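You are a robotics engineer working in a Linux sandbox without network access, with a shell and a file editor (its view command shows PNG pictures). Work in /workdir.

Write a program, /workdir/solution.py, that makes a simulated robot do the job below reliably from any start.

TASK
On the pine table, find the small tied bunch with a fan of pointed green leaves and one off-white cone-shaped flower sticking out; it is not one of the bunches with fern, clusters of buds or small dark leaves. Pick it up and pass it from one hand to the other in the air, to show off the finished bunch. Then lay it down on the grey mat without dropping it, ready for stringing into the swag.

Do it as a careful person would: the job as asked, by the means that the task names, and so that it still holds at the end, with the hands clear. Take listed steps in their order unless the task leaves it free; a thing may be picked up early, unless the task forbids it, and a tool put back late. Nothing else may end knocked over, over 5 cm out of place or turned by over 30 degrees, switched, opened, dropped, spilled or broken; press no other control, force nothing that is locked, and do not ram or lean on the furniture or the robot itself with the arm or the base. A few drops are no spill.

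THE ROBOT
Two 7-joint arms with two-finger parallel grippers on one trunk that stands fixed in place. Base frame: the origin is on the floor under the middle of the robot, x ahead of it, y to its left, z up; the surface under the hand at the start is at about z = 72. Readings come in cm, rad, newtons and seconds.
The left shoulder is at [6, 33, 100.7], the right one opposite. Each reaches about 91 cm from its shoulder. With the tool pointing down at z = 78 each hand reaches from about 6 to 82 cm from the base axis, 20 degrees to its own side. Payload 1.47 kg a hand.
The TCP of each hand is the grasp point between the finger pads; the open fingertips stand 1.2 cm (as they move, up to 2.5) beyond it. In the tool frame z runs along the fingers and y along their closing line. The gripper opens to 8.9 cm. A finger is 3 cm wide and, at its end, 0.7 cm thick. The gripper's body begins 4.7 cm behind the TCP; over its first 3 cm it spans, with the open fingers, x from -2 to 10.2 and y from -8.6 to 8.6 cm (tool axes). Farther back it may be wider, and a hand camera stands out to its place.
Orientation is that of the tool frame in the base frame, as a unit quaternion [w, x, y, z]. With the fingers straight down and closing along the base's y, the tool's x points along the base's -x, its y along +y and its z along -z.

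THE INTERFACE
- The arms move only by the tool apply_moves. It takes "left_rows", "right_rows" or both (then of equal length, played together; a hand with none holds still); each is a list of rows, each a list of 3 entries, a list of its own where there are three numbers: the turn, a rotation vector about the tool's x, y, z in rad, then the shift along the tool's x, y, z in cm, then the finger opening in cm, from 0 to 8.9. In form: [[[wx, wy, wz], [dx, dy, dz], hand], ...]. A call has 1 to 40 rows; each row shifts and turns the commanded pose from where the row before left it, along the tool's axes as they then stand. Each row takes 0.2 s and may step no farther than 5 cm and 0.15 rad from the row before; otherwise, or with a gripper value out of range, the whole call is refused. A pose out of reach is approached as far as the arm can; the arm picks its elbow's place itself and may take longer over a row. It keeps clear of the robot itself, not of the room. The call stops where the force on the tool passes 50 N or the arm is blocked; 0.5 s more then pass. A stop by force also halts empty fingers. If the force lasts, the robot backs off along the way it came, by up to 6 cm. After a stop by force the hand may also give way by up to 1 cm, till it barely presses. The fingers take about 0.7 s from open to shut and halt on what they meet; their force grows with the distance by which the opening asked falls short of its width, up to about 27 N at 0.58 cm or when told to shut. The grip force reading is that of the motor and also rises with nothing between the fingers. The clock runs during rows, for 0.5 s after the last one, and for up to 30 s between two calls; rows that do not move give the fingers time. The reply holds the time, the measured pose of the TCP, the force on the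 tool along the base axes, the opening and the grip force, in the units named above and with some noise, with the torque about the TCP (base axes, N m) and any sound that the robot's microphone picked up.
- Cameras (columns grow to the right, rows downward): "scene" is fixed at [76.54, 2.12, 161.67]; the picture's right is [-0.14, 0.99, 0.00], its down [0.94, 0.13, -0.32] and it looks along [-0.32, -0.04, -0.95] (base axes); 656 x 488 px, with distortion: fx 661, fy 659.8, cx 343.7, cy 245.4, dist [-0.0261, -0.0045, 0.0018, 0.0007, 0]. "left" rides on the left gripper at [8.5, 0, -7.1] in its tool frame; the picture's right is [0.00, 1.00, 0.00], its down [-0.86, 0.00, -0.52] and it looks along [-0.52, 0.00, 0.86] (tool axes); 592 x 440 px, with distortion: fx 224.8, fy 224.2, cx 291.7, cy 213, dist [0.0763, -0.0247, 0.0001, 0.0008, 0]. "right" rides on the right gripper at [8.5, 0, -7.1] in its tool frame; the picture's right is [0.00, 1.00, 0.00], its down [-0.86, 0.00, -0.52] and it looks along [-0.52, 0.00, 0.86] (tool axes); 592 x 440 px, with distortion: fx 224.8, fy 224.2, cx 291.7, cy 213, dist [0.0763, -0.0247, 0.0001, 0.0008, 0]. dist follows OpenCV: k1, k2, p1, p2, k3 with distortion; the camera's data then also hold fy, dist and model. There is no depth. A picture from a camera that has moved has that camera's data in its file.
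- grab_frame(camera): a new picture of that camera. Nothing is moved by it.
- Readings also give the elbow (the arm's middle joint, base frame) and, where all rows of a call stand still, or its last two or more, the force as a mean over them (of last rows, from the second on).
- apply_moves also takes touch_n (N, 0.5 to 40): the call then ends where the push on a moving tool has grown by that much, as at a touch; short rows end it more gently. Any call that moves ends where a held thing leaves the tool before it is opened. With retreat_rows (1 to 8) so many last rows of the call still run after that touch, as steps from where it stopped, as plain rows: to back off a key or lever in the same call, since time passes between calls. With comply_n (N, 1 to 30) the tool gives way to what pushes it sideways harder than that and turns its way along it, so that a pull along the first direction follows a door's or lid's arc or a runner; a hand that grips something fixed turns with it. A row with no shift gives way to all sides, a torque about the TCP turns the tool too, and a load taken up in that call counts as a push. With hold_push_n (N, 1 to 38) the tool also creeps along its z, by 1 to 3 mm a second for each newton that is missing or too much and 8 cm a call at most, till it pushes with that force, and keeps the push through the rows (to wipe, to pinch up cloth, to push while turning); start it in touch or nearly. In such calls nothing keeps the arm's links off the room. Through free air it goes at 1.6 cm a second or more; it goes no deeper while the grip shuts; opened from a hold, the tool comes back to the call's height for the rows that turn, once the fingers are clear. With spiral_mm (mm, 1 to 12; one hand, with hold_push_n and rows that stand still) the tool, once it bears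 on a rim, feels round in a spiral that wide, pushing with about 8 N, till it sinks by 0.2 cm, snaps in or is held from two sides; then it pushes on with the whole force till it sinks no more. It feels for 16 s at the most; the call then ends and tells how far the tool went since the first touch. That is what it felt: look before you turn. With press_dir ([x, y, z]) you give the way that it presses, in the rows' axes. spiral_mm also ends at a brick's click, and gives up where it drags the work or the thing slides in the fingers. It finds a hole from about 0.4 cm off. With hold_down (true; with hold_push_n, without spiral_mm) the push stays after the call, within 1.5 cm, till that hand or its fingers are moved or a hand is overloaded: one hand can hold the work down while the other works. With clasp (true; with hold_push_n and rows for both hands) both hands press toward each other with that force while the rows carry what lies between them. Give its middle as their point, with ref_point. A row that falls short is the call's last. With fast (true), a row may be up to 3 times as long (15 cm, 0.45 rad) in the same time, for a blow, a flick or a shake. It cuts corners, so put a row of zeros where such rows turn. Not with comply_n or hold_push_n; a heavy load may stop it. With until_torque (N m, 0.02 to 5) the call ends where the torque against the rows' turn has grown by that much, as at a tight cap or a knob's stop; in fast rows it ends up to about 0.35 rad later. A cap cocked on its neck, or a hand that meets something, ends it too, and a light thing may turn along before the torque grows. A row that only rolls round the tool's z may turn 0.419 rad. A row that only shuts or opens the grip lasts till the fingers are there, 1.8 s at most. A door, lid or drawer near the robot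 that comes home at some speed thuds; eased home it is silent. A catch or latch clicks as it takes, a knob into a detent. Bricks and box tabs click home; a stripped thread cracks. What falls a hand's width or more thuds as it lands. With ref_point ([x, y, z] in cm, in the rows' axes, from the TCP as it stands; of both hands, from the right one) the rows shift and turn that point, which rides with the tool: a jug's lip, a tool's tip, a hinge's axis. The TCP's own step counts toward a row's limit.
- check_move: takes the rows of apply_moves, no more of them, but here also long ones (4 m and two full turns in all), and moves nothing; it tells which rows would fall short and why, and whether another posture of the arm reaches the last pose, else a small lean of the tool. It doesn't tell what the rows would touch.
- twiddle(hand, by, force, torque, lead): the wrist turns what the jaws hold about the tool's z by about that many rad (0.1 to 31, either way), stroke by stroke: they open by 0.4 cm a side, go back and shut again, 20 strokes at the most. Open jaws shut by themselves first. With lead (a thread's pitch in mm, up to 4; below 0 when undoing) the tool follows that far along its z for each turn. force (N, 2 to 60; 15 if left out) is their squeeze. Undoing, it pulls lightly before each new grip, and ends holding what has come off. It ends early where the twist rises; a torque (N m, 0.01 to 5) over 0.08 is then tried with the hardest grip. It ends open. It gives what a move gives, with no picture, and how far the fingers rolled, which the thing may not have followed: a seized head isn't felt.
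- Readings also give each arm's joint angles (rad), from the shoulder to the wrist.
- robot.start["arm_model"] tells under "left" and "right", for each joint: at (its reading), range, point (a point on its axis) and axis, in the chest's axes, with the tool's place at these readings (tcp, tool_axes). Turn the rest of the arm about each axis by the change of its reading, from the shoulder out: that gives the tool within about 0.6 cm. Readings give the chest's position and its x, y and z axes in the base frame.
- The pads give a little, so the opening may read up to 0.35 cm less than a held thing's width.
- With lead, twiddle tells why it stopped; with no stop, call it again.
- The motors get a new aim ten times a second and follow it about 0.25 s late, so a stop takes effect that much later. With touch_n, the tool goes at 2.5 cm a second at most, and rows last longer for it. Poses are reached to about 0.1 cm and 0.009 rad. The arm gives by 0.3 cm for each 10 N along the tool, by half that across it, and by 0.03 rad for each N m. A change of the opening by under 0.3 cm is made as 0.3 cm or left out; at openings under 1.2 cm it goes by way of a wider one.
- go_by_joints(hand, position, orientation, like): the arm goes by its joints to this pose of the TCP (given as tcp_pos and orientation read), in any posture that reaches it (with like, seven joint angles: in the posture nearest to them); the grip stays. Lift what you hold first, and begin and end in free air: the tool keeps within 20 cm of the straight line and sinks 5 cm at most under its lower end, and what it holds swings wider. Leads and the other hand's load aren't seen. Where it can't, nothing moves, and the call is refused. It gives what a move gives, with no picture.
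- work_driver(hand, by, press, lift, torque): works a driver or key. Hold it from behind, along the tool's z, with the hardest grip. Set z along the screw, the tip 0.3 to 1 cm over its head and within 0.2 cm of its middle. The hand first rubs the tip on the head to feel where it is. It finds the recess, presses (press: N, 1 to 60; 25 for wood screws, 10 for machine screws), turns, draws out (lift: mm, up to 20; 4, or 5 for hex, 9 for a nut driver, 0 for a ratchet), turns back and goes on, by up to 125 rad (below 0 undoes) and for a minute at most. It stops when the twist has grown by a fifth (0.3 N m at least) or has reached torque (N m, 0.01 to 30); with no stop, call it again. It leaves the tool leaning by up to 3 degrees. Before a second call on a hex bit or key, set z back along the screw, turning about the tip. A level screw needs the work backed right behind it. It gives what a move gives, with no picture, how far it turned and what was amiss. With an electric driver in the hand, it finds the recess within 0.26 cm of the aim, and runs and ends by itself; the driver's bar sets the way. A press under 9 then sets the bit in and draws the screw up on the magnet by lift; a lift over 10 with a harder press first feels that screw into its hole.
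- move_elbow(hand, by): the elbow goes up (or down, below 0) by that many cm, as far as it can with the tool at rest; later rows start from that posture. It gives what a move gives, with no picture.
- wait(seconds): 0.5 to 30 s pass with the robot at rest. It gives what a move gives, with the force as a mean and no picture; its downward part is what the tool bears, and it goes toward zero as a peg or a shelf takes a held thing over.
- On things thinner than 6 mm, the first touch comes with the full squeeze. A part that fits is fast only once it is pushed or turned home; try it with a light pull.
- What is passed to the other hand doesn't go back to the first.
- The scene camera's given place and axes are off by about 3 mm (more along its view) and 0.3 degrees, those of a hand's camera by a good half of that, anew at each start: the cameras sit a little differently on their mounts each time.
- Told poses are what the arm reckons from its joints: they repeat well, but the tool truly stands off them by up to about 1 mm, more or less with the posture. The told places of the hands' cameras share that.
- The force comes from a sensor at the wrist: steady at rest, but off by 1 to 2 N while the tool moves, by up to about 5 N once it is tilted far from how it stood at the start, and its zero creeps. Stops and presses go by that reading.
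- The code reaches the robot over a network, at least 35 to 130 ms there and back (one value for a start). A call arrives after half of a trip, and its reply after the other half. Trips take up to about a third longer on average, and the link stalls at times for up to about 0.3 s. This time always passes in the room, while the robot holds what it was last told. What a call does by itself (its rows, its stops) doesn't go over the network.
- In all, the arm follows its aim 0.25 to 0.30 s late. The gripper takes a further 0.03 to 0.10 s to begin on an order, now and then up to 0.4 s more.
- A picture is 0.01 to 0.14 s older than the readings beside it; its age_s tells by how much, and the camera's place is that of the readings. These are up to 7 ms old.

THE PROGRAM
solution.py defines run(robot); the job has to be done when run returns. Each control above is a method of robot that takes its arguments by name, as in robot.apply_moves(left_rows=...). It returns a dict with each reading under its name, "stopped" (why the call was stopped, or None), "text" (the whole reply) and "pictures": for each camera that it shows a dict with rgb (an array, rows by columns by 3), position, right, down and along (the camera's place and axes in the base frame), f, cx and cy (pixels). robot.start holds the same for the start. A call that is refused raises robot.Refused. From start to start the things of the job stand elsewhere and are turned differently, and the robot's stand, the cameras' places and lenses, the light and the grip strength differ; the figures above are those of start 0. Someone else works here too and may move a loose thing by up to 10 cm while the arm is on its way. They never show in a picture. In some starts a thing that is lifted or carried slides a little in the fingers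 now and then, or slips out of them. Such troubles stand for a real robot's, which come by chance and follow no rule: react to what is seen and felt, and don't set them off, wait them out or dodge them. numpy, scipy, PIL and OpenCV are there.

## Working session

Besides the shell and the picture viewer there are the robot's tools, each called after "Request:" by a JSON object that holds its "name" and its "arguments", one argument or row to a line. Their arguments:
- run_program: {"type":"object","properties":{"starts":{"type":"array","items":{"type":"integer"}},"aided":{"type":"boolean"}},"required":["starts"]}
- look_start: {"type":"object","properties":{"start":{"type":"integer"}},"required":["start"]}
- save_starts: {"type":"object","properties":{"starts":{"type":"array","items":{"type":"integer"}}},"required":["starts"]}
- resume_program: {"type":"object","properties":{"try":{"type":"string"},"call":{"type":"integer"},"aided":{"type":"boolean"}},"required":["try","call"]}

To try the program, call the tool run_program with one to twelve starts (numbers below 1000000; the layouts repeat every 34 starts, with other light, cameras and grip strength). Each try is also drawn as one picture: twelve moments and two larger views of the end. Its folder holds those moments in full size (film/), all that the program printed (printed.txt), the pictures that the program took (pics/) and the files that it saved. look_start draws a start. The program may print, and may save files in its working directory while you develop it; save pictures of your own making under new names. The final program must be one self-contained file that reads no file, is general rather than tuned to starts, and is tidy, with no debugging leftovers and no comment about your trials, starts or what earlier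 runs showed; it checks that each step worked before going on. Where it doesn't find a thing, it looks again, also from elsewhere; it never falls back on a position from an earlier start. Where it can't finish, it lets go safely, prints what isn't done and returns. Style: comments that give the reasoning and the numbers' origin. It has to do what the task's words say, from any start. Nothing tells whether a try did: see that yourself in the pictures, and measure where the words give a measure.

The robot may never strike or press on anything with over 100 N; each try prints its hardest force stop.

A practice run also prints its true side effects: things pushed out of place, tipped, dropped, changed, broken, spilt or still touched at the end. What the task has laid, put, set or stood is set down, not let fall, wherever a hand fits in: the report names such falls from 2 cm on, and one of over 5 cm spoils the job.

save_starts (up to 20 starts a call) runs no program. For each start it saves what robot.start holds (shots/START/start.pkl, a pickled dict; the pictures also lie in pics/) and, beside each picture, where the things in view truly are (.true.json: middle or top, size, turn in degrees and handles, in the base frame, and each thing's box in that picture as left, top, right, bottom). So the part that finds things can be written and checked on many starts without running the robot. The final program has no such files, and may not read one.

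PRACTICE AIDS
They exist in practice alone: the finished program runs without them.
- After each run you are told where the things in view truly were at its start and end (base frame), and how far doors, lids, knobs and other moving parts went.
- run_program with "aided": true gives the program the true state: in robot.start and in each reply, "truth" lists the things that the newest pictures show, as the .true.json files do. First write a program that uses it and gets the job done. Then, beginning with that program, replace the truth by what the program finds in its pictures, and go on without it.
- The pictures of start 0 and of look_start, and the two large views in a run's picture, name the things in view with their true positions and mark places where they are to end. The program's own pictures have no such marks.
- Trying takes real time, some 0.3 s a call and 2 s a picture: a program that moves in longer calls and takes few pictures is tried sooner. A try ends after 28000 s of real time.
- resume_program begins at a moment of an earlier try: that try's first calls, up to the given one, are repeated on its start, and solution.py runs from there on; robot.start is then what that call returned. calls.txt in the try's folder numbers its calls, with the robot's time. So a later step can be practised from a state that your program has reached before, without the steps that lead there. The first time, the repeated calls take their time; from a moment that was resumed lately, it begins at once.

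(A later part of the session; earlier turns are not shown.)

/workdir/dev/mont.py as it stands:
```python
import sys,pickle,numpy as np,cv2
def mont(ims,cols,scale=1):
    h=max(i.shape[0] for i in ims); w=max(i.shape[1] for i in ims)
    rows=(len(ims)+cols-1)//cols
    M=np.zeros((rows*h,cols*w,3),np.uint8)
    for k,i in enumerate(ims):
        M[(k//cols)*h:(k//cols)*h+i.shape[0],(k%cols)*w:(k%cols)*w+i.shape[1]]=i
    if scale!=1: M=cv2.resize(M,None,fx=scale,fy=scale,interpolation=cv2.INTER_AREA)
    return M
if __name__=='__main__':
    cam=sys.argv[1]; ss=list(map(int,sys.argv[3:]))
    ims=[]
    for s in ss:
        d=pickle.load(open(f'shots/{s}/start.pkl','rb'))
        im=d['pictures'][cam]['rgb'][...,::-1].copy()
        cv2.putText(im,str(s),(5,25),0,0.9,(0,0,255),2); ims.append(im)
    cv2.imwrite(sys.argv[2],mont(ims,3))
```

View /workdir/view/a.png

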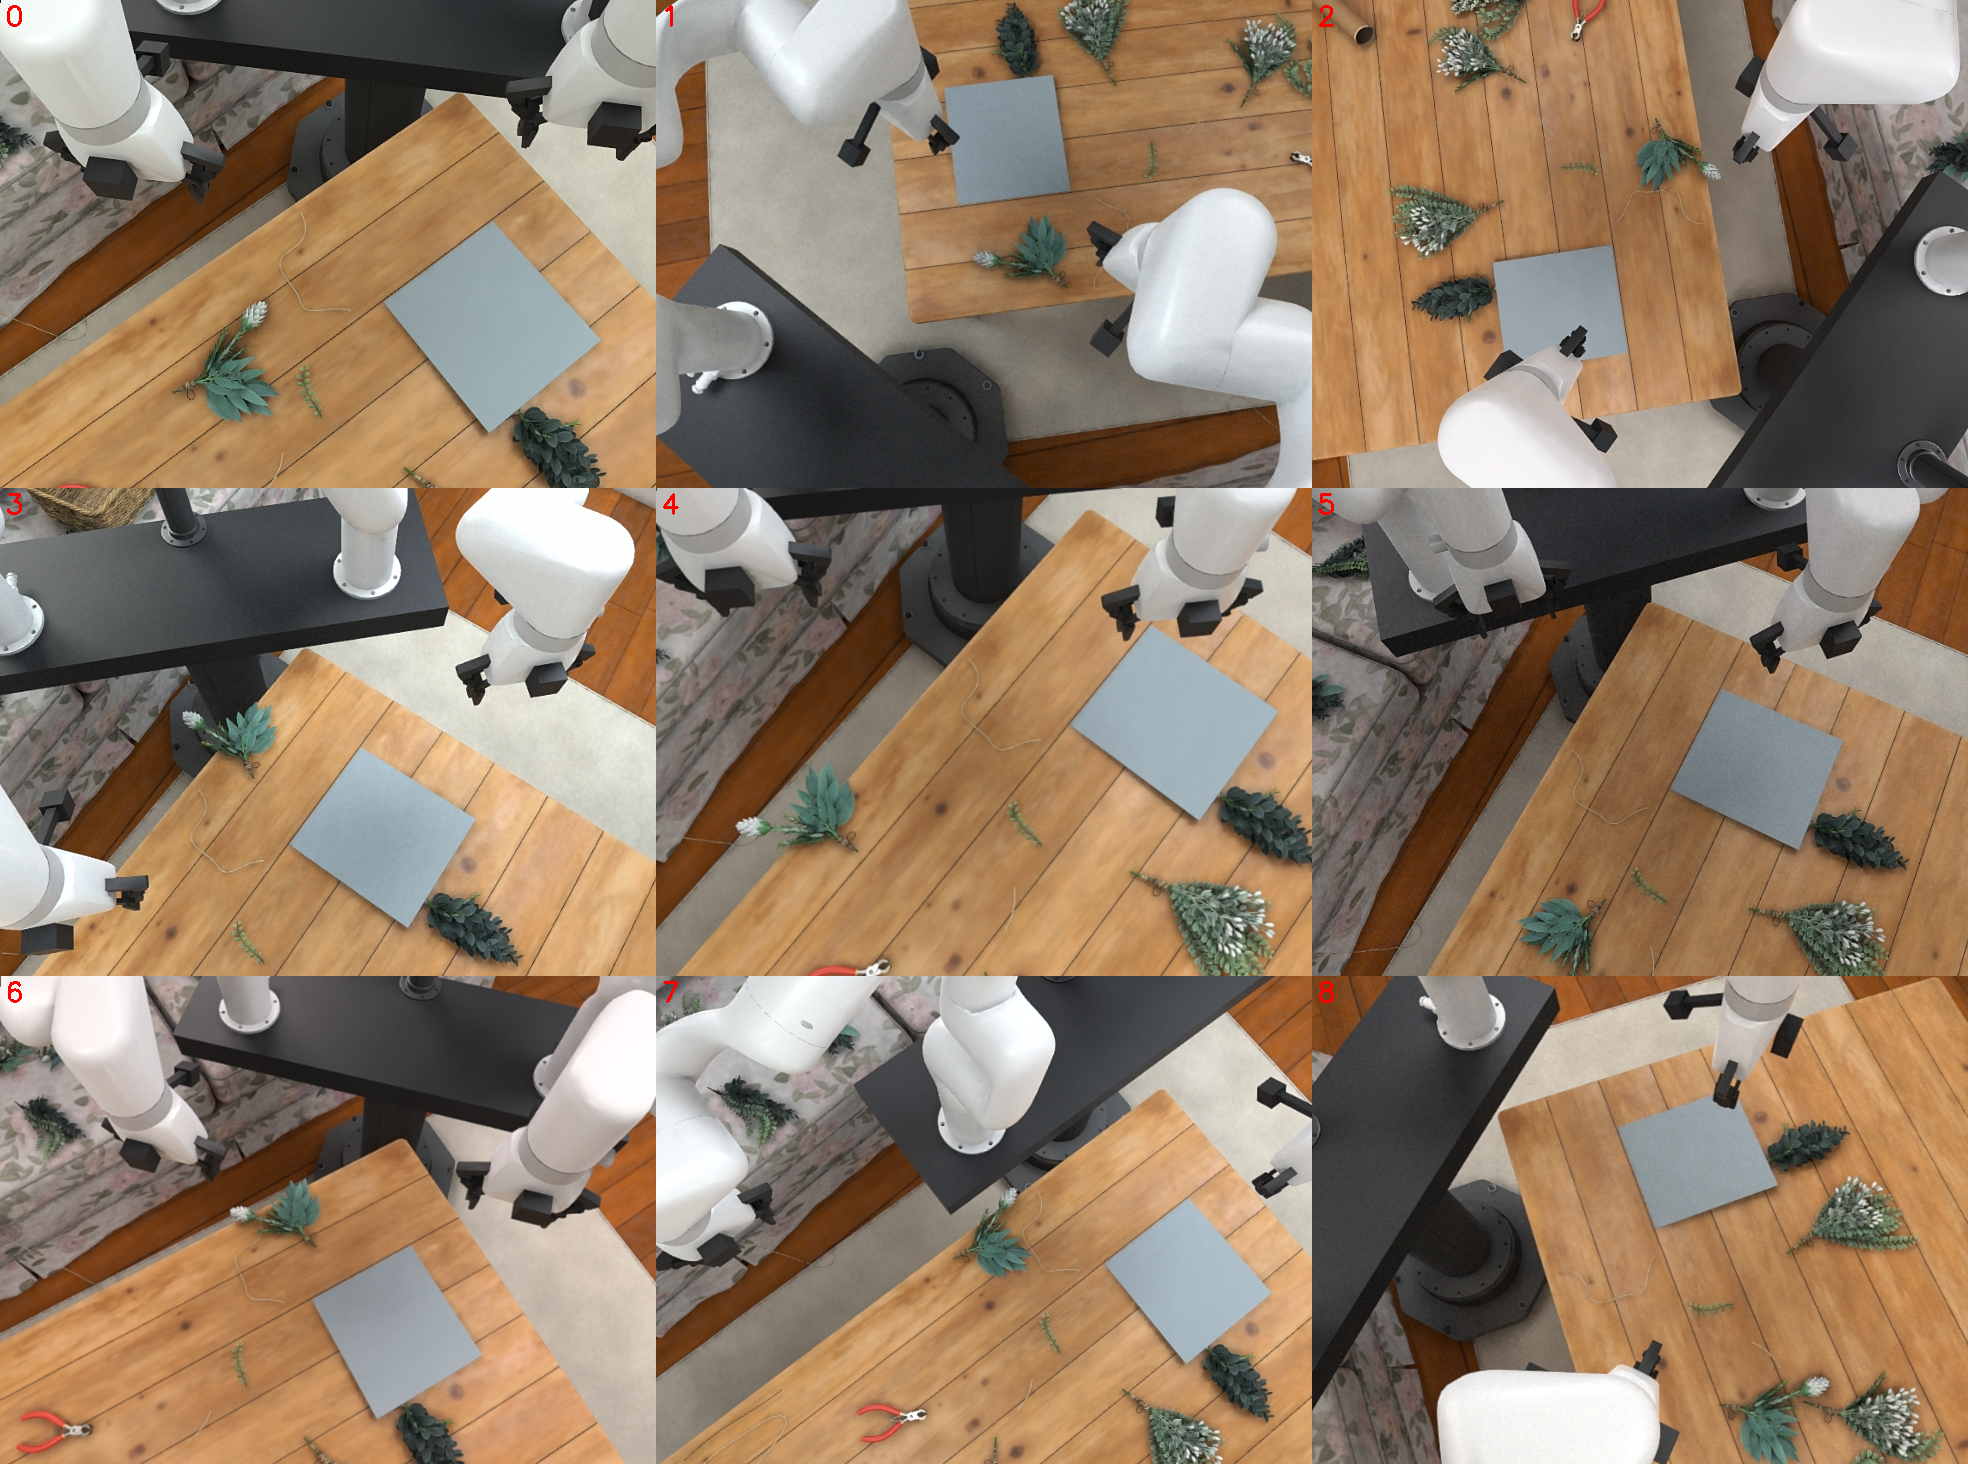

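View /workdir/view/b.png

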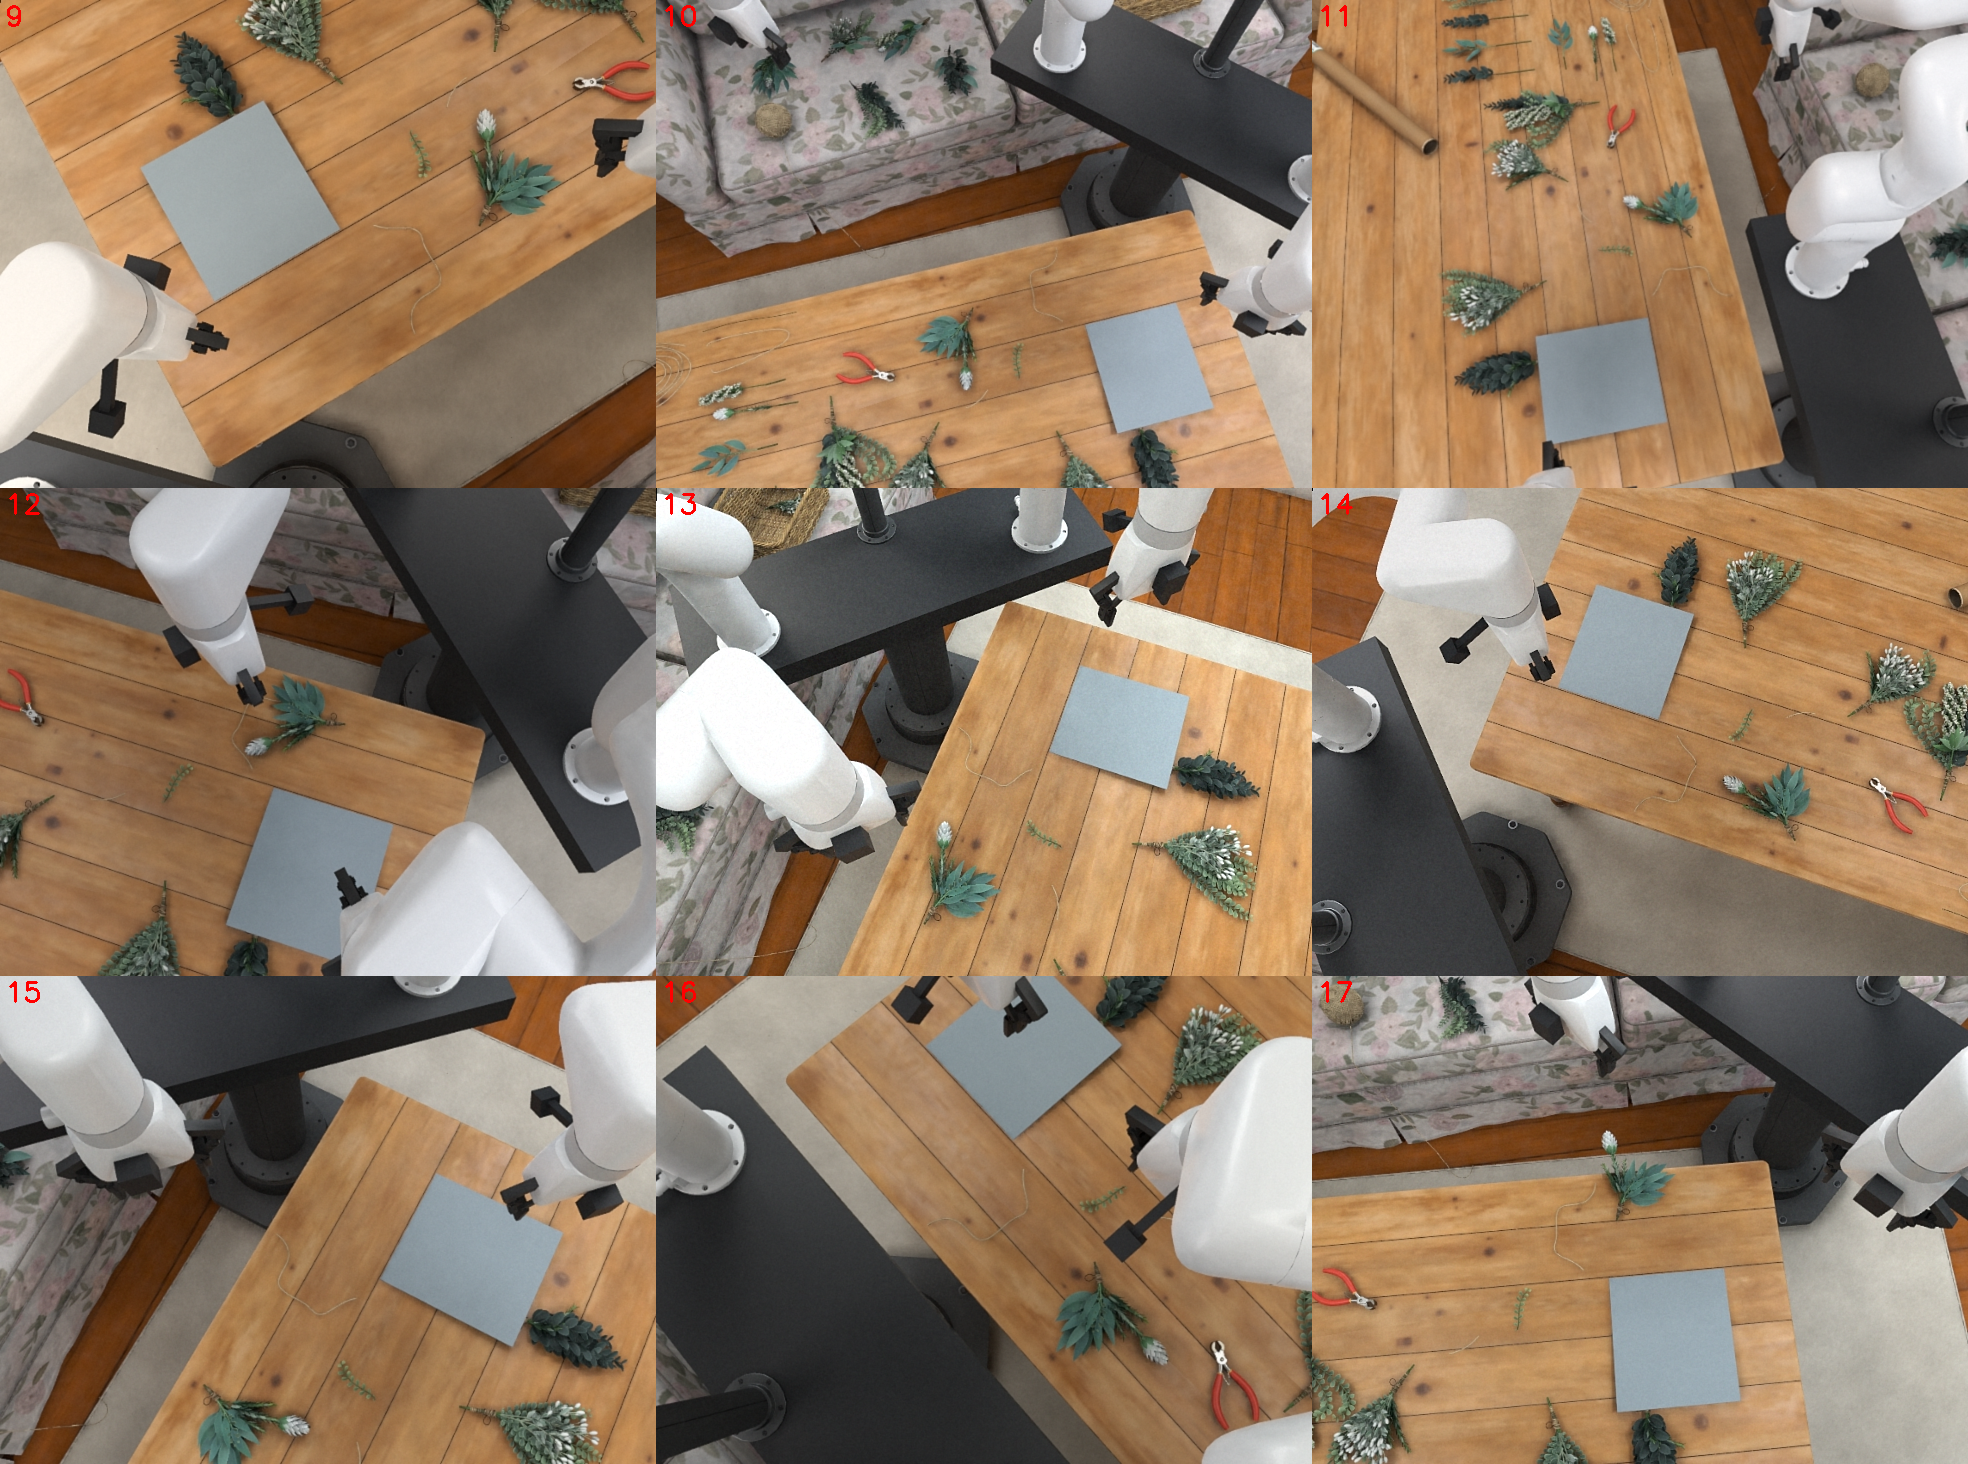

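```bash
cd /workdir; cat > dev/common.py <<'E'
import json,pickle,numpy as np,cv2
def load(s):
    d=pickle.load(open(f'/workdir/shots/{s}/start.pkl','rb'))
    T={}
    for c in ['scene','left','right']:
        for t in json.load(open(f'/workdir/shots/{s}/pics/000_{c}.true.json'))['things']:
            T.setdefault(t['name'],t)
    return d,T
def project(p,P):
    P=np.asarray(P,float); D=P-np.asarray(p['position'])
    z=D@np.asarray(p['along']); x=D@np.asarray(p['right'])/z; y=D@np.asarray(p['down'])/z
    k1,k2,p1,p2,k3=p['dist']; r=x*x+y*y; g=1+k1*r+k2*r*r+k3*r**3
    return np.stack([p['f']*(x*g+2*p1*x*y+p2*(r+2*x*x))+p['cx'],p['fy']*(y*g+p1*(r+2*y*y)+2*p2*x*y)+p['cy']],-1)
def ortho(p,c,yaw,xr,yr,z,ppc):
    u=np.arange(xr[0],xr[1],1/ppc); v=np.arange(yr[1],yr[0],-1/ppc)
    U,V=np.meshgrid(u,v); ca,sa=np.cos(yaw),np.sin(yaw)
    P=np.stack([c[0]+ca*U-sa*V,c[1]+sa*U+ca*V,np.full_like(U,z)],-1)
    m=project(p,P).astype(np.float32)
    return cv2.remap(p['rgb'],m[...,0],m[...,1],cv2.INTER_CUBIC)
def loadpic(path):
    p=json.load(open(path.replace('.png','.json'))); p['rgb']=cv2.imread(path)[...,::-1].copy()
    for k in ['position','right','down','along','dist']: p[k]=np.array(p[k],float)
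    return p
E
cat > dev/z.py <<'E'
import sys; sys.path.insert(0,'dev')
from common import *; from mont import mont
ims=[]
for s in [0,1,3,4,9,12,13,15,16]:
    d,T=load(s); b=T['white hop bunch']
    im=ortho(d['pictures']['scene'],b['centre'],np.radians(b['yaw']),(-5,17),(-13,5),72.7,28)[...,::-1].copy()
    for x in range(-4,17,2):
        for y in range(-12,5,2): cv2.circle(im,(int((x+5)*28),int((5-y)*28)),2 if (x or y) else 5,(255,0,0),-1)
    ims.append(im)
cv2.imwrite('view/a.png',mont(ims,3))
E
python dev/z.py
```

```text
(no output)
```

View /workdir/view/a.png

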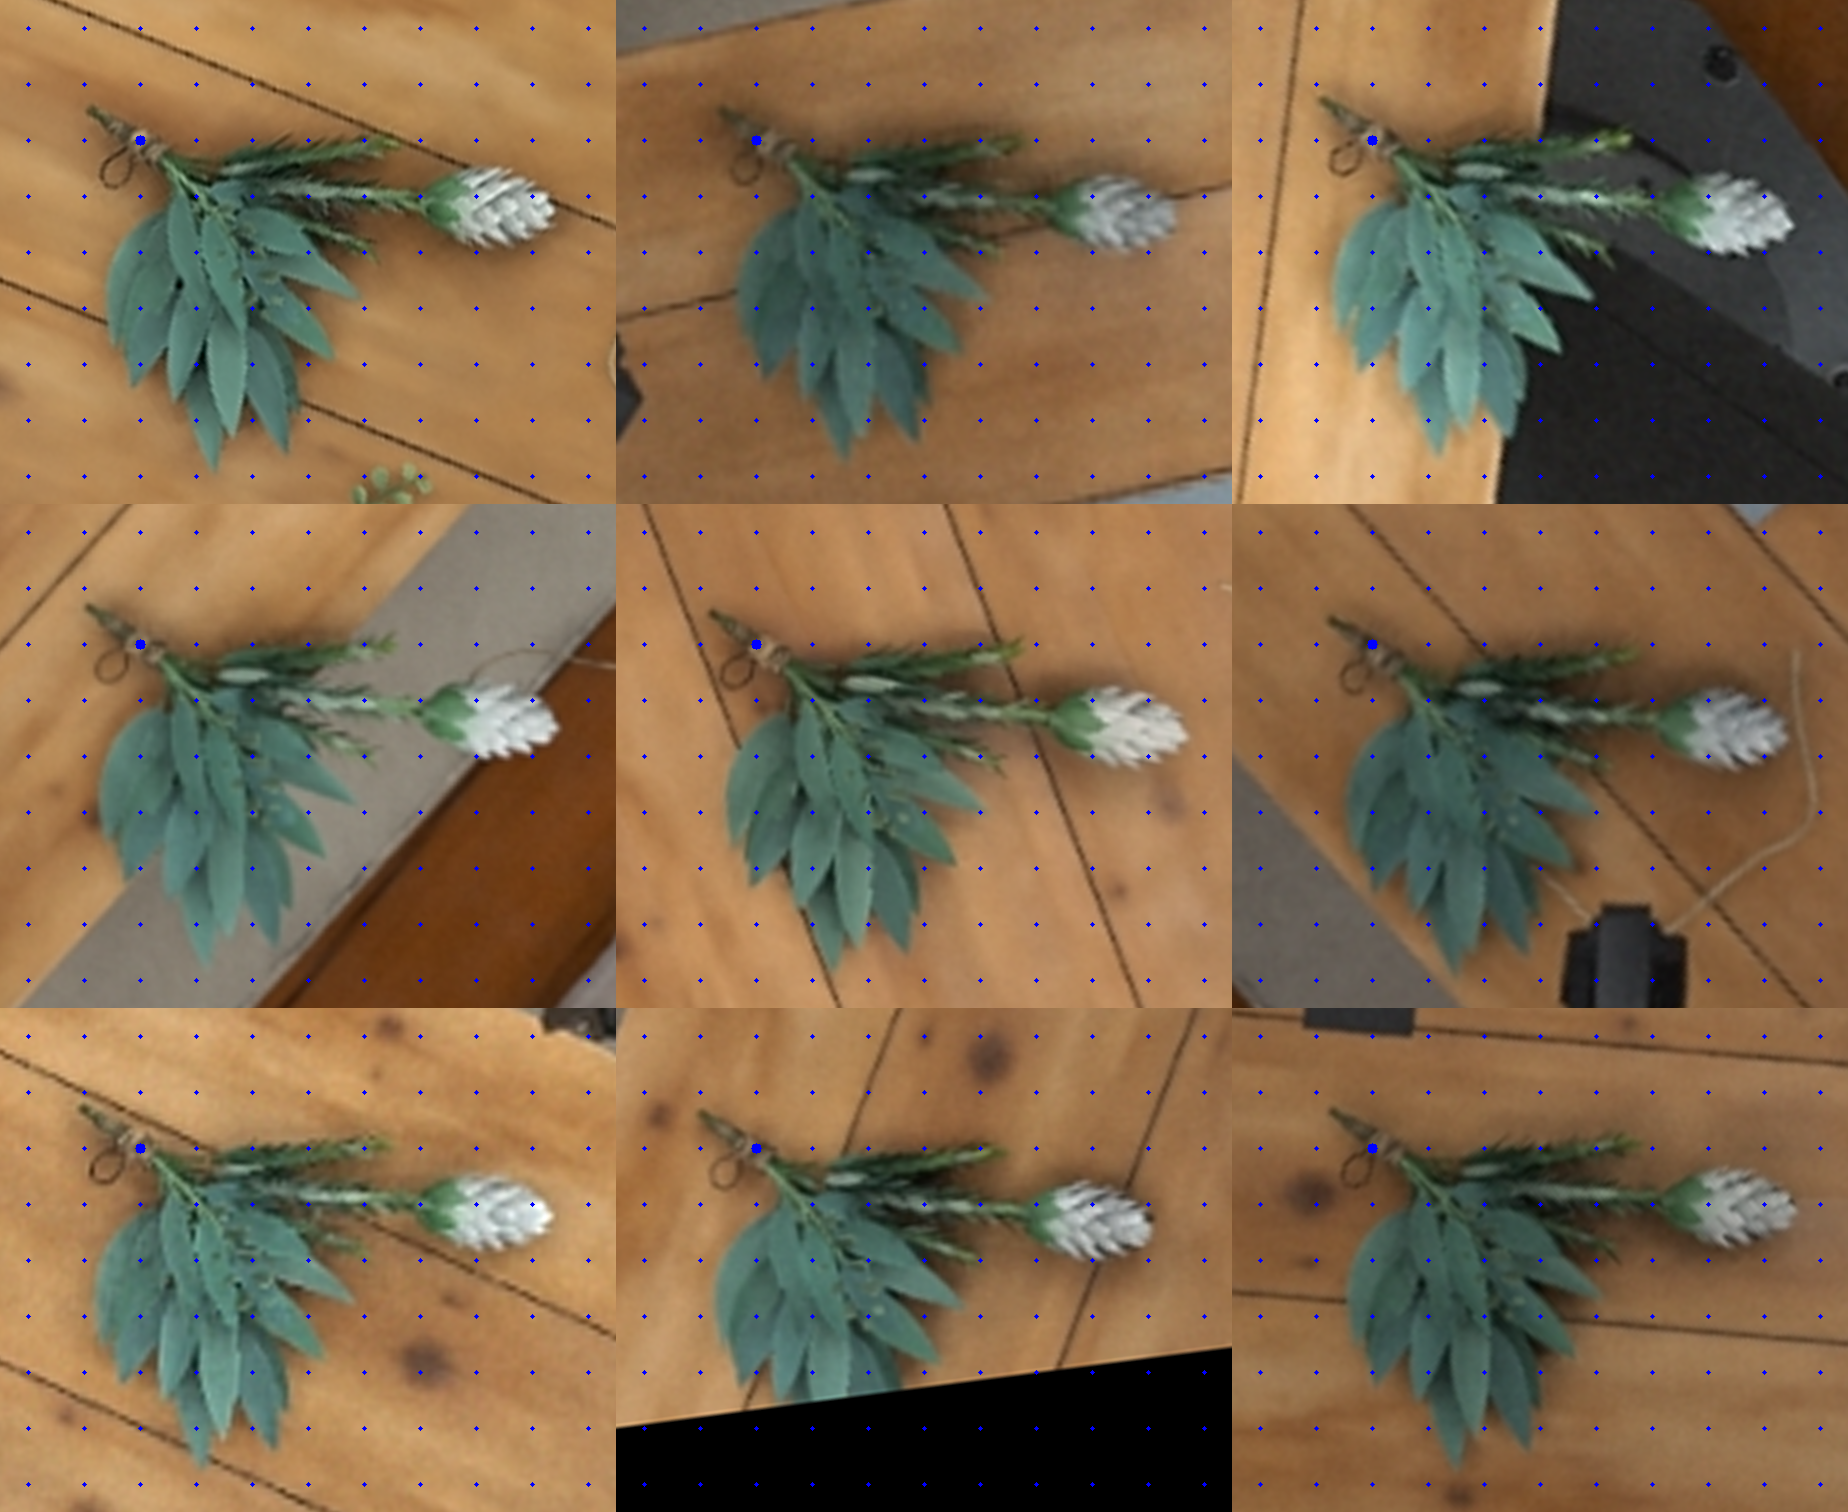

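```bash
cd /workdir; cat > dev/lib.py <<'E'
import numpy as np, cv2, pickle
from scipy.spatial.transform import Rotation as Rot
np.set_printoptions(precision=2,suppress=True,linewidth=160)
def unit(v):
    v=np.asarray(v,float); return v/np.linalg.norm(v)
def Rz(a): return Rot.from_rotvec([0,0,a]).as_matrix()
def Rv(v): return Rot.from_rotvec(v).as_matrix()
def frame(z,y):
    z=unit(z); y=np.asarray(y,float); y=unit(y-z*(y@z)); return np.stack([np.cross(y,z),y,z],1)
def quat(R):
    q=Rot.from_matrix(R).as_quat(); return [float(q[3]),*map(float,q[:3])]
DOWN=np.diag([-1.,1,-1])
class Bot:
    def __init__(s,robot):
        s.r=robot; s.last=robot.start; s.open={h:min(8.9,robot.start[h+'_opening']) for h in('left','right')}; s.truth={}; s.note(robot.start)
    def note(s,rep):
        s.last={**s.last,**rep}
        tr=rep.get('truth')
        if tr:
            if isinstance(tr,dict): tr=tr.get('things',tr)
            try:
                for t in tr: s.truth[t['name']]=t
            except Exception as e: print('truth?',tr)
        return rep
    def pose(s,h):
        q=s.last[h+'_orientation']; return np.array(s.last[h+'_tcp_pos'],float),Rot.from_quat([*q[1:],q[0]]).as_matrix()
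    def rows(s,h,p,R,n,op):
        p0,R0=s.pose(h); w=Rot.from_matrix(R0.T@R).as_rotvec(); out=[]
        for i in range(n):
            Ri=R0@Rv(w*i/n); out.append([list(map(float,w/n)),list(map(float,Ri.T@(p-p0)/n)),float(op)])
        return out
    def move(s,goals,step=3.,turn=0.12,**kw):
        n=1
        for h,(p,R) in goals.items():
            p0,R0=s.pose(h); n=max(n,int(np.ceil(np.linalg.norm(p-p0)/step)),int(np.ceil(Rot.from_matrix(R0.T@R).magnitude()/turn)))
        rows={h+'_rows':s.rows(h,np.array(p,float),R,n,s.open[h]) for h,(p,R) in goals.items()}
        for i in range(0,n,40):
            rep=s.note(s.r.apply_moves(**{k:v[i:i+40] for k,v in rows.items()},**kw))
            if rep['stopped']: print('STOP',rep['stopped']); break
        for h,(p,R) in goals.items():
            p0,R0=s.pose(h); print('  move',h,np.array(p),'err',p0-p,round(Rot.from_matrix(R0.T@R).magnitude(),3),'F',rep[h+'_wrist_force'],'t',rep['time'])
        return rep
    def grip(s,h,op,n=1):
        s.open[h]=op
        rep=s.note(s.r.apply_moves(**{h+'_rows':[[[0,0,0],[0,0,0],op]]*n}))
        print('  grip',h,op,'->',rep[h+'_opening'],rep[h+'_gripper_force'],rep['stopped'],'F',rep[h+'_wrist_force'],rep[h+'_wrist_torque'])
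        return rep
    def look(s,c):
        rep=s.note(s.r.grab_frame(camera=c)); return rep['pictures'][c]
    def show(s):
        for n,t in s.truth.items():
            if 'white hop' in n: print('     ',n[:14],{k:v for k,v in t.items() if k in('centre','yaw','tilt','now','pivot','axis','foot_top_z')})
def lookpose(target,cam_from,up_hint):
    """tool pose so that the camera stands at cam_from and looks at target"""
    a=unit(np.array(target)-cam_from); r=unit(np.cross(a,up_hint)); d=np.cross(a,r)
    C=np.stack([r,d,a],1); Ct=np.array([[0,1,0],[-0.855,0,-0.5186],[-0.5186,0,0.855]]).T
    R=C@Ct.T; R=Rot.from_matrix(R).as_matrix()
    return np.array(cam_from)-R@np.array([8.5,0,-7.1]),R
E
cat > dev/e1.py <<'E'
def run(robot):
    b=Bot(robot); print(type(robot.start['truth']),robot.start['truth'] if not b.truth else '')
    t=b.truth['white hop bunch']; c=np.array(t['centre']); B=Rz(np.radians(t['yaw']))
    mid=c+B@[5,-4,0.5]
    rep=b.move({'right':(mid+[-2,0,14],DOWN)}); print(rep['text']); print(rep.keys(), rep['pictures'].keys())
    rep=robot.grab_frame(camera='right'); print(rep['text'],rep.keys())
    for yaw in [0,0.8,1.6,-0.8,-1.6]:
        R=Rz(yaw)@DOWN
        b.move({'right':(mid+[0,0,5]+R@[-1,0,0],R)}); b.look('right')
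    b.move({'right':(mid+[0,0,20],DOWN)})
    b.look('scene'); b.show()
E
cat dev/lib.py dev/e1.py > solution.py
```

```text
(no output)
```

Request:
{"name": "run_program", "arguments": {
  "starts": [0],
  "aided": true
}}

```text
start 0: the program ran to its end; ended at 15 s after 14 calls; force stops 0; side effects: none; picture: runs/002_start0/film.png
truly, at the start (base frame, cm): white hop bunch middle [69.0, -19.9, 72.5], turned 157.0 degrees; silicone glue mat middle [54.5, 19.1, 72.6], turned 135.0 degrees; white hop spray of the white hop bunch middle [61.5, -14.6, 73.2], turned to -1.1 degrees (shut 0.0, open 30.0); short piece of twine middle [51.2, -7.3, 72.1]; willow leaf spray of the white hop bunch middle [67.5, -14.1, 73.0], turned to 0.1 degrees (shut 0.0, open 30.0); main spray of the white hop bunch middle [68.2, -14.3, 72.4], turned to 0.4 degrees (shut 0.0, open 30.0); short fern sprig middle [67.2, -3.5, 72.2], turned 135.0 degrees; dark eucalyptus bunch middle [66.8, 25.0, 73.4], turned 135.0 degrees; dark eucalyptus spray of the dark eucalyptus bunch middle [70.1, 28.1, 73.6], turned to -2.0 degrees (shut 0.0, open 30.0); twine offcut middle [78.1, -6.7, 72.1]; wire nippers middle [84.0, -29.1, 72.5], turned 108.0 degrees; main spray of the dark eucalyptus bunch middle [72.3, 30.5, 72.9], turned to -0.0 degrees (shut 0.0, open 30.0)
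truly, at the end (base frame, cm): white hop bunch middle [69.0, -19.9, 72.5], turned 157.0 degrees; silicone glue mat middle [54.5, 19.1, 72.6], turned 135.0 degrees; willow leaf spray of the white hop bunch middle [67.5, -14.1, 73.0], turned to 0.1 degrees (shut 0.0, open 30.0); white hop spray of the white hop bunch middle [61.5, -14.6, 73.2], turned to -1.1 degrees (shut 0.0, open 30.0); main spray of the white hop bunch middle [68.2, -14.3, 72.4], turned to 0.4 degrees (shut 0.0, open 30.0); short fern sprig middle [67.2, -3.5, 72.2], turned 135.0 degrees; twine offcut middle [78.1, -6.7, 72.1]; short piece of twine middle [51.2, -7.3, 72.1]; wire nippers middle [84.0, -29.1, 72.5], turned 108.0 degrees; nippers handle middle [86.9, -29.1, 72.6], turned to -0.0 degrees (shut 0.0, open 10.0); snowberry bunch middle [93.8, -9.3, 73.0], turned 135.0 degrees; second white bud spray of the snowberry bunch middle [97.0, -7.1, 74.3], turned to -3.8 degrees (shut 0.0, open 30.0); white bud spray of the snowberry bunch middle [97.5, -9.7, 73.9], turned to 0.5 degrees (shut 0.0, open 30.0); leaf rosette of the leaf rosette bunch middle [99.5, -24.7, 74.9], turned to -1.0 degrees (shut 0.0, open 30.0); bead fern bunch middle [78.2, 16.3, 72.6], turned 135.0 degrees; dark eucalyptus bunch middle [66.8, 25.0, 73.4], turned 135.0 degrees
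truly, parts that move: white hop spray of the white hop bunch turns from 0 (shut) to 30 (open) degrees: -1.1 at the start, -1.1 to -1.1 on the way, -1.1 at the end; willow leaf spray of the white hop bunch turns from 0 (shut) to 30 (open) degrees: 0.1 at the start, 0.1 to 0.1 on the way, 0.1 at the end; main spray of the white hop bunch turns from 0 (shut) to 30 (open) degrees: 0.4 at the start, 0.4 to 0.4 on the way, 0.4 at the end; dark eucalyptus spray of the dark eucalyptus bunch turns from 0 (shut) to 30 (open) degrees: -2 at the start, -2 to -2 on the way, -2 at the end; main spray of the dark eucalyptus bunch turns from 0 (shut) to 30 (open) degrees: -0 at the start, -0 to -0 on the way, -0 at the end; nippers handle turns from 0 (shut) to 10 (open) degrees: -0 at the start, -0 to -0 on the way, -0 at the end; second white bud spray of the snowberry bunch turns from 0 (shut) to 30 (open) degrees: -3.8 at the start, -3.8 to -3.8 on the way, -3.8 at the end; white bud spray of the snowberry bunch turns from 0 (shut) to 30 (open) degrees: 0.5 at the start, 0.5 to 0.5 on the way, 0.5 at the end
<class 'list'> 
  move right [ 63.96 -14.26  87.  ] err [-0.02  0.05  0.05] 0.004 F [0.2, -0.2, 0.3] t 2.0
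time: 2.0
left_tcp_pos: [41.4, 20.62, 101.72]
left_orientation: [0.003, 0.004, 1.0, -0.001]
left_wrist_force: [-0.1, 0.3, -0.1]
left_wrist_torque: [-0.05, -0.02, 0.01]
left_opening: 8.87
left_gripper_force: 0.2
left_joint angles: [1.422, -0.604, -0.869, 2.225, -0.463, 1.356, -2.395]
left_elbow: [7.9, 47.31, 126.7]
right_tcp_pos: [63.94, -14.21, 87.05]
right_orientation: [0.0, 0.0, 1.0, -0.002]
right_wrist_force: [0.2, -0.2, 0.3]
right_wrist_torque: [0.03, 0.01, 0.0]
right_opening: 8.87
right_gripper_force: 0.0
right_joint angles: [2.731, -0.845, -2.108, 1.508, -0.756, 1.225, -2.402]
right_elbow: [29.5, -38.31, 118.1]
right joints allow a turn about the tool's z of: [5.585, -0.698]
chest position: [0.01, 0.02, 100.69]
chest axes: [[1.0, 0.0001, 0.0], [-0.0001, 1.0, 0.0], [0.0, 0.0, 1.0]]
dict_keys(['stopped', 'text', 'time', 'left_tcp_pos', 'left_orientation', 'left_wrist_force', 'left_wrist_torque', 'left_opening', 'left_gripper_force', 'left_joint angles', 'left_elbow', 'right_tcp_pos', 'right_orientation', 'right_wrist_force', 'right_wrist_torque', 'right_opening', 'right_gripper_force', 'right_joint angles', 'right_elbow', "right joints allow a turn about the tool's z of", 'chest position', 'chest axes', 'truth', 'pictures']) dict_keys([])
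taken dict_keys(['stopped', 'text', 'taken', 'truth', 'pictures'])
  move right [ 66.96 -14.26  78.  ] err [ 0.03  0.05 -0.02] 0.007 F [0.0, -0.2, -0.2] t 3.4
  move right [ 66.66 -13.55  78.  ] err [-0.08 -0.06 -0.11] 0.002 F [-0.2, 0.1, -0.8] t 5.5
  move right [ 65.93 -13.26  78.  ] err [ 0.65 -0.3  -0.08] 0.781 F [0.0, -0.3, 0.1] t 6.5
  move right [ 66.66 -14.98  78.  ] err [0.08 0.01 0.07] 0.005 F [-0.4, -0.1, 0.4] t 9.9
  move right [ 65.93 -15.26  78.  ] err [-0.02 -0.13  0.05] 0.004 F [-0.2, -0.5, 0.3] t 11.9
  move right [ 65.96 -14.26  93.  ] err [-0.01  0.04 -0.02] 0.01 F [-0.2, -0.3, 0.0] t 15.4
      white hop bunc {'centre': [69.0, -19.9, 72.5], 'yaw': 157.0, 'tilt': 1, 'foot_top_z': [72.0, 73.0]}
      white hop spra {'centre': [61.5, -14.6, 73.2], 'axis': [0.56, 0.82, -0.02], 'pivot': [68.2, -19.1, 72.5], 'now': -1.1}
      willow leaf sp {'centre': [67.5, -14.1, 73.0], 'axis': [0.99, 0.16, -0.02], 'pivot': [68.2, -19.1, 72.5], 'now': 0.1}
      main spray of  {'centre': [68.2, -14.3, 72.4], 'axis': [0.98, 0.21, -0.02], 'pivot': [68.2, -19.1, 72.5], 'now': 0.4}
```

```bash
cd /workdir; ls runs/002_start0 runs/002_start0/*/; cat runs/002_start0/calls.txt | cut -c1-200; cat > dev/pm.py <<'E'
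import sys,glob,cv2; sys.path.insert(0,'/workdir/dev')
from mont import mont
fs=sys.argv[3:]; ims=[]
for f in fs:
    im=cv2.imread(f); cv2.putText(im,'/'.join(f.split('/')[-3::2]),(5,20),0,0.6,(0,0,255),2); ims.append(im)
cv2.imwrite(sys.argv[1],mont(ims,int(sys.argv[2])))
E
python dev/pm.py view/a.png 3 $(ls runs/002_start0/pics/*.png | tail -7 | head -6)
```

```text
runs/002_start0:
calls.txt
film
film.png
pics
printed.txt
solution.py

runs/002_start0/film/:
00_0s.png
01_0s.png
02_6s.png
03_6s.png
04_6s.png
05_12s.png
06_12s.png
07_15s.png
08_15s.png
09_15s.png
10_15s.png
11_15s.png

runs/002_start0/pics/:
000_left.json
000_left.png
000_right.json
000_right.png
000_scene.json
000_scene.png
002_right.json
002_right.png
004_right.json
004_right.png
007_right.json
007_right.png
009_right.json
009_right.png
011_right.json
011_right.png
014_right.json
014_right.png
016_scene.json
016_scene.png
1 2.0 s apply_moves
2 2.0 s grab_frame
3 3.4 s apply_moves
4 3.4 s grab_frame
5 5.5 s apply_moves
6 5.6 s grab_frame
7 6.5 s apply_moves
8 6.6 s grab_frame
9 9.9 s apply_moves
10 10.0 s grab_frame
11 11.9 s apply_moves
12 12.0 s grab_frame
13 15.4 s apply_moves
14 15.4 s grab_frame
```

View /workdir/view/a.png

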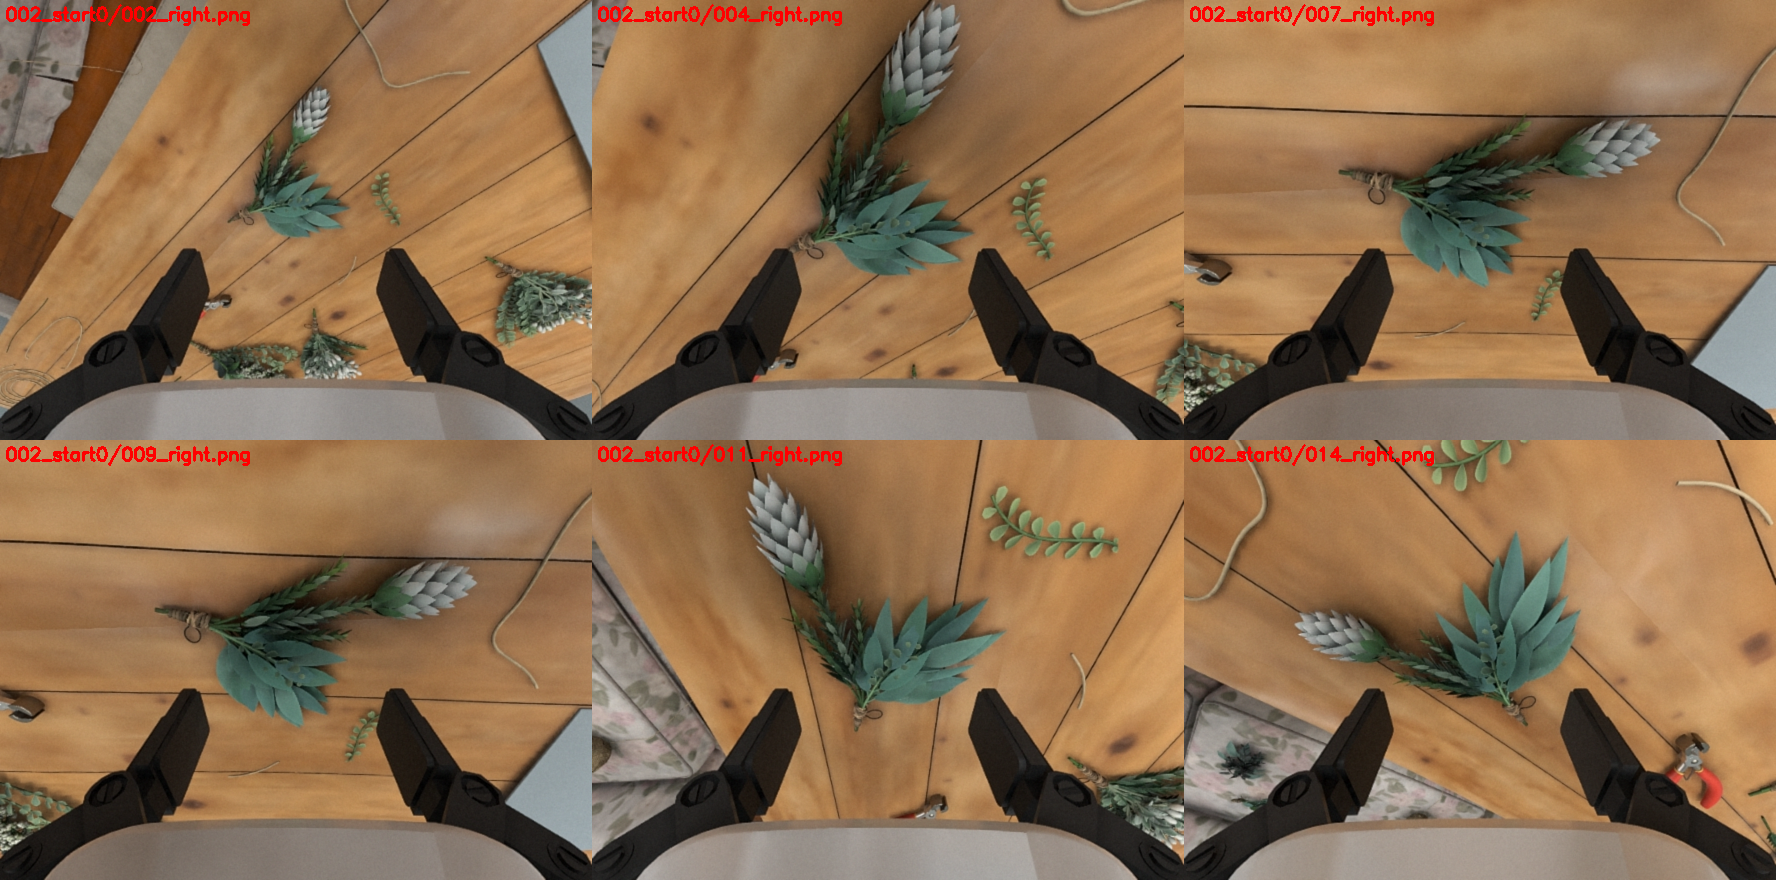

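View /workdir/runs/002_start0/film.png

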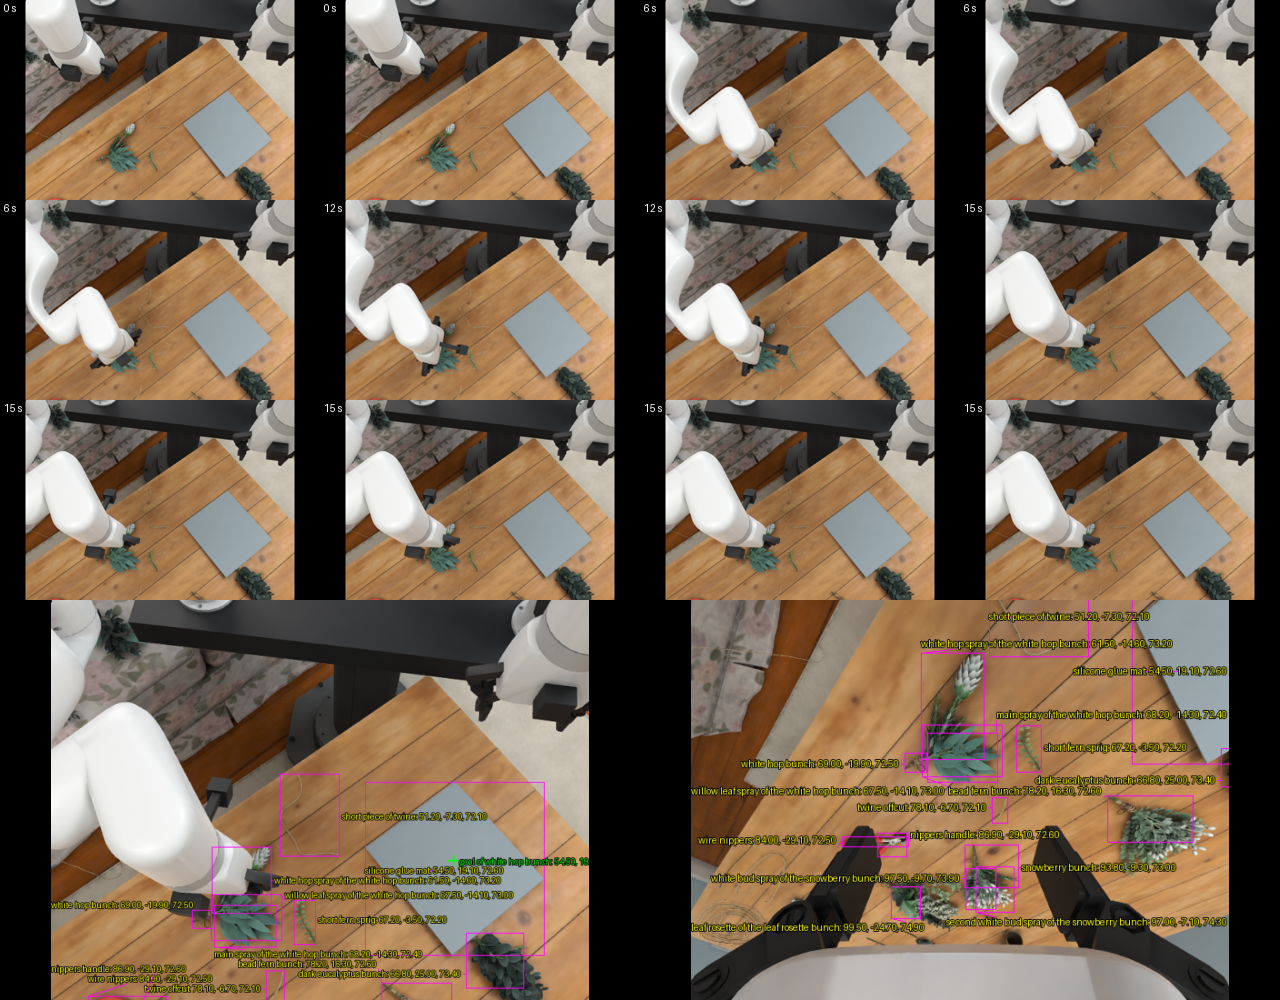

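```bash
cd /workdir; cat > dev/z2.py <<'E'
import sys; sys.path.insert(0,'dev')
from common import *; from mont import mont
ims=[]; S=42
for f in ['004','009','011','014']:
    p=loadpic(f'runs/002_start0/pics/{f}_right.png')
    im=ortho(p,[69,-19.9],np.radians(157),(-4,17),(-13,4),72.5,S)[...,::-1].copy()
    im=np.clip(im*1.4,0,255).astype(np.uint8)
    for x in range(-4,17,1):
        for y in range(-12,5,1): cv2.circle(im,(int((x+4)*S),int((4-y)*S)),1 if (x%5 or y%5) else 3,(255,0,0),-1)
    print(f,np.array([[np.cos(2.74),np.sin(2.74),0],[-np.sin(2.74),np.cos(2.74),0],[0,0,1]])@(p['position']-[69,-19.9,72]))
    ims.append(im)
cv2.imwrite('view/a.png',mont(ims,2))
E
python dev/z2.py
```

```text
004 [11.8349107  -1.13414669 13.03      ]
009 [ 7.5602156   3.04764501 12.98      ]
011 [11.80635975 -7.00216892 13.11      ]
014 [  7.70727718 -10.88321545  13.12      ]
```

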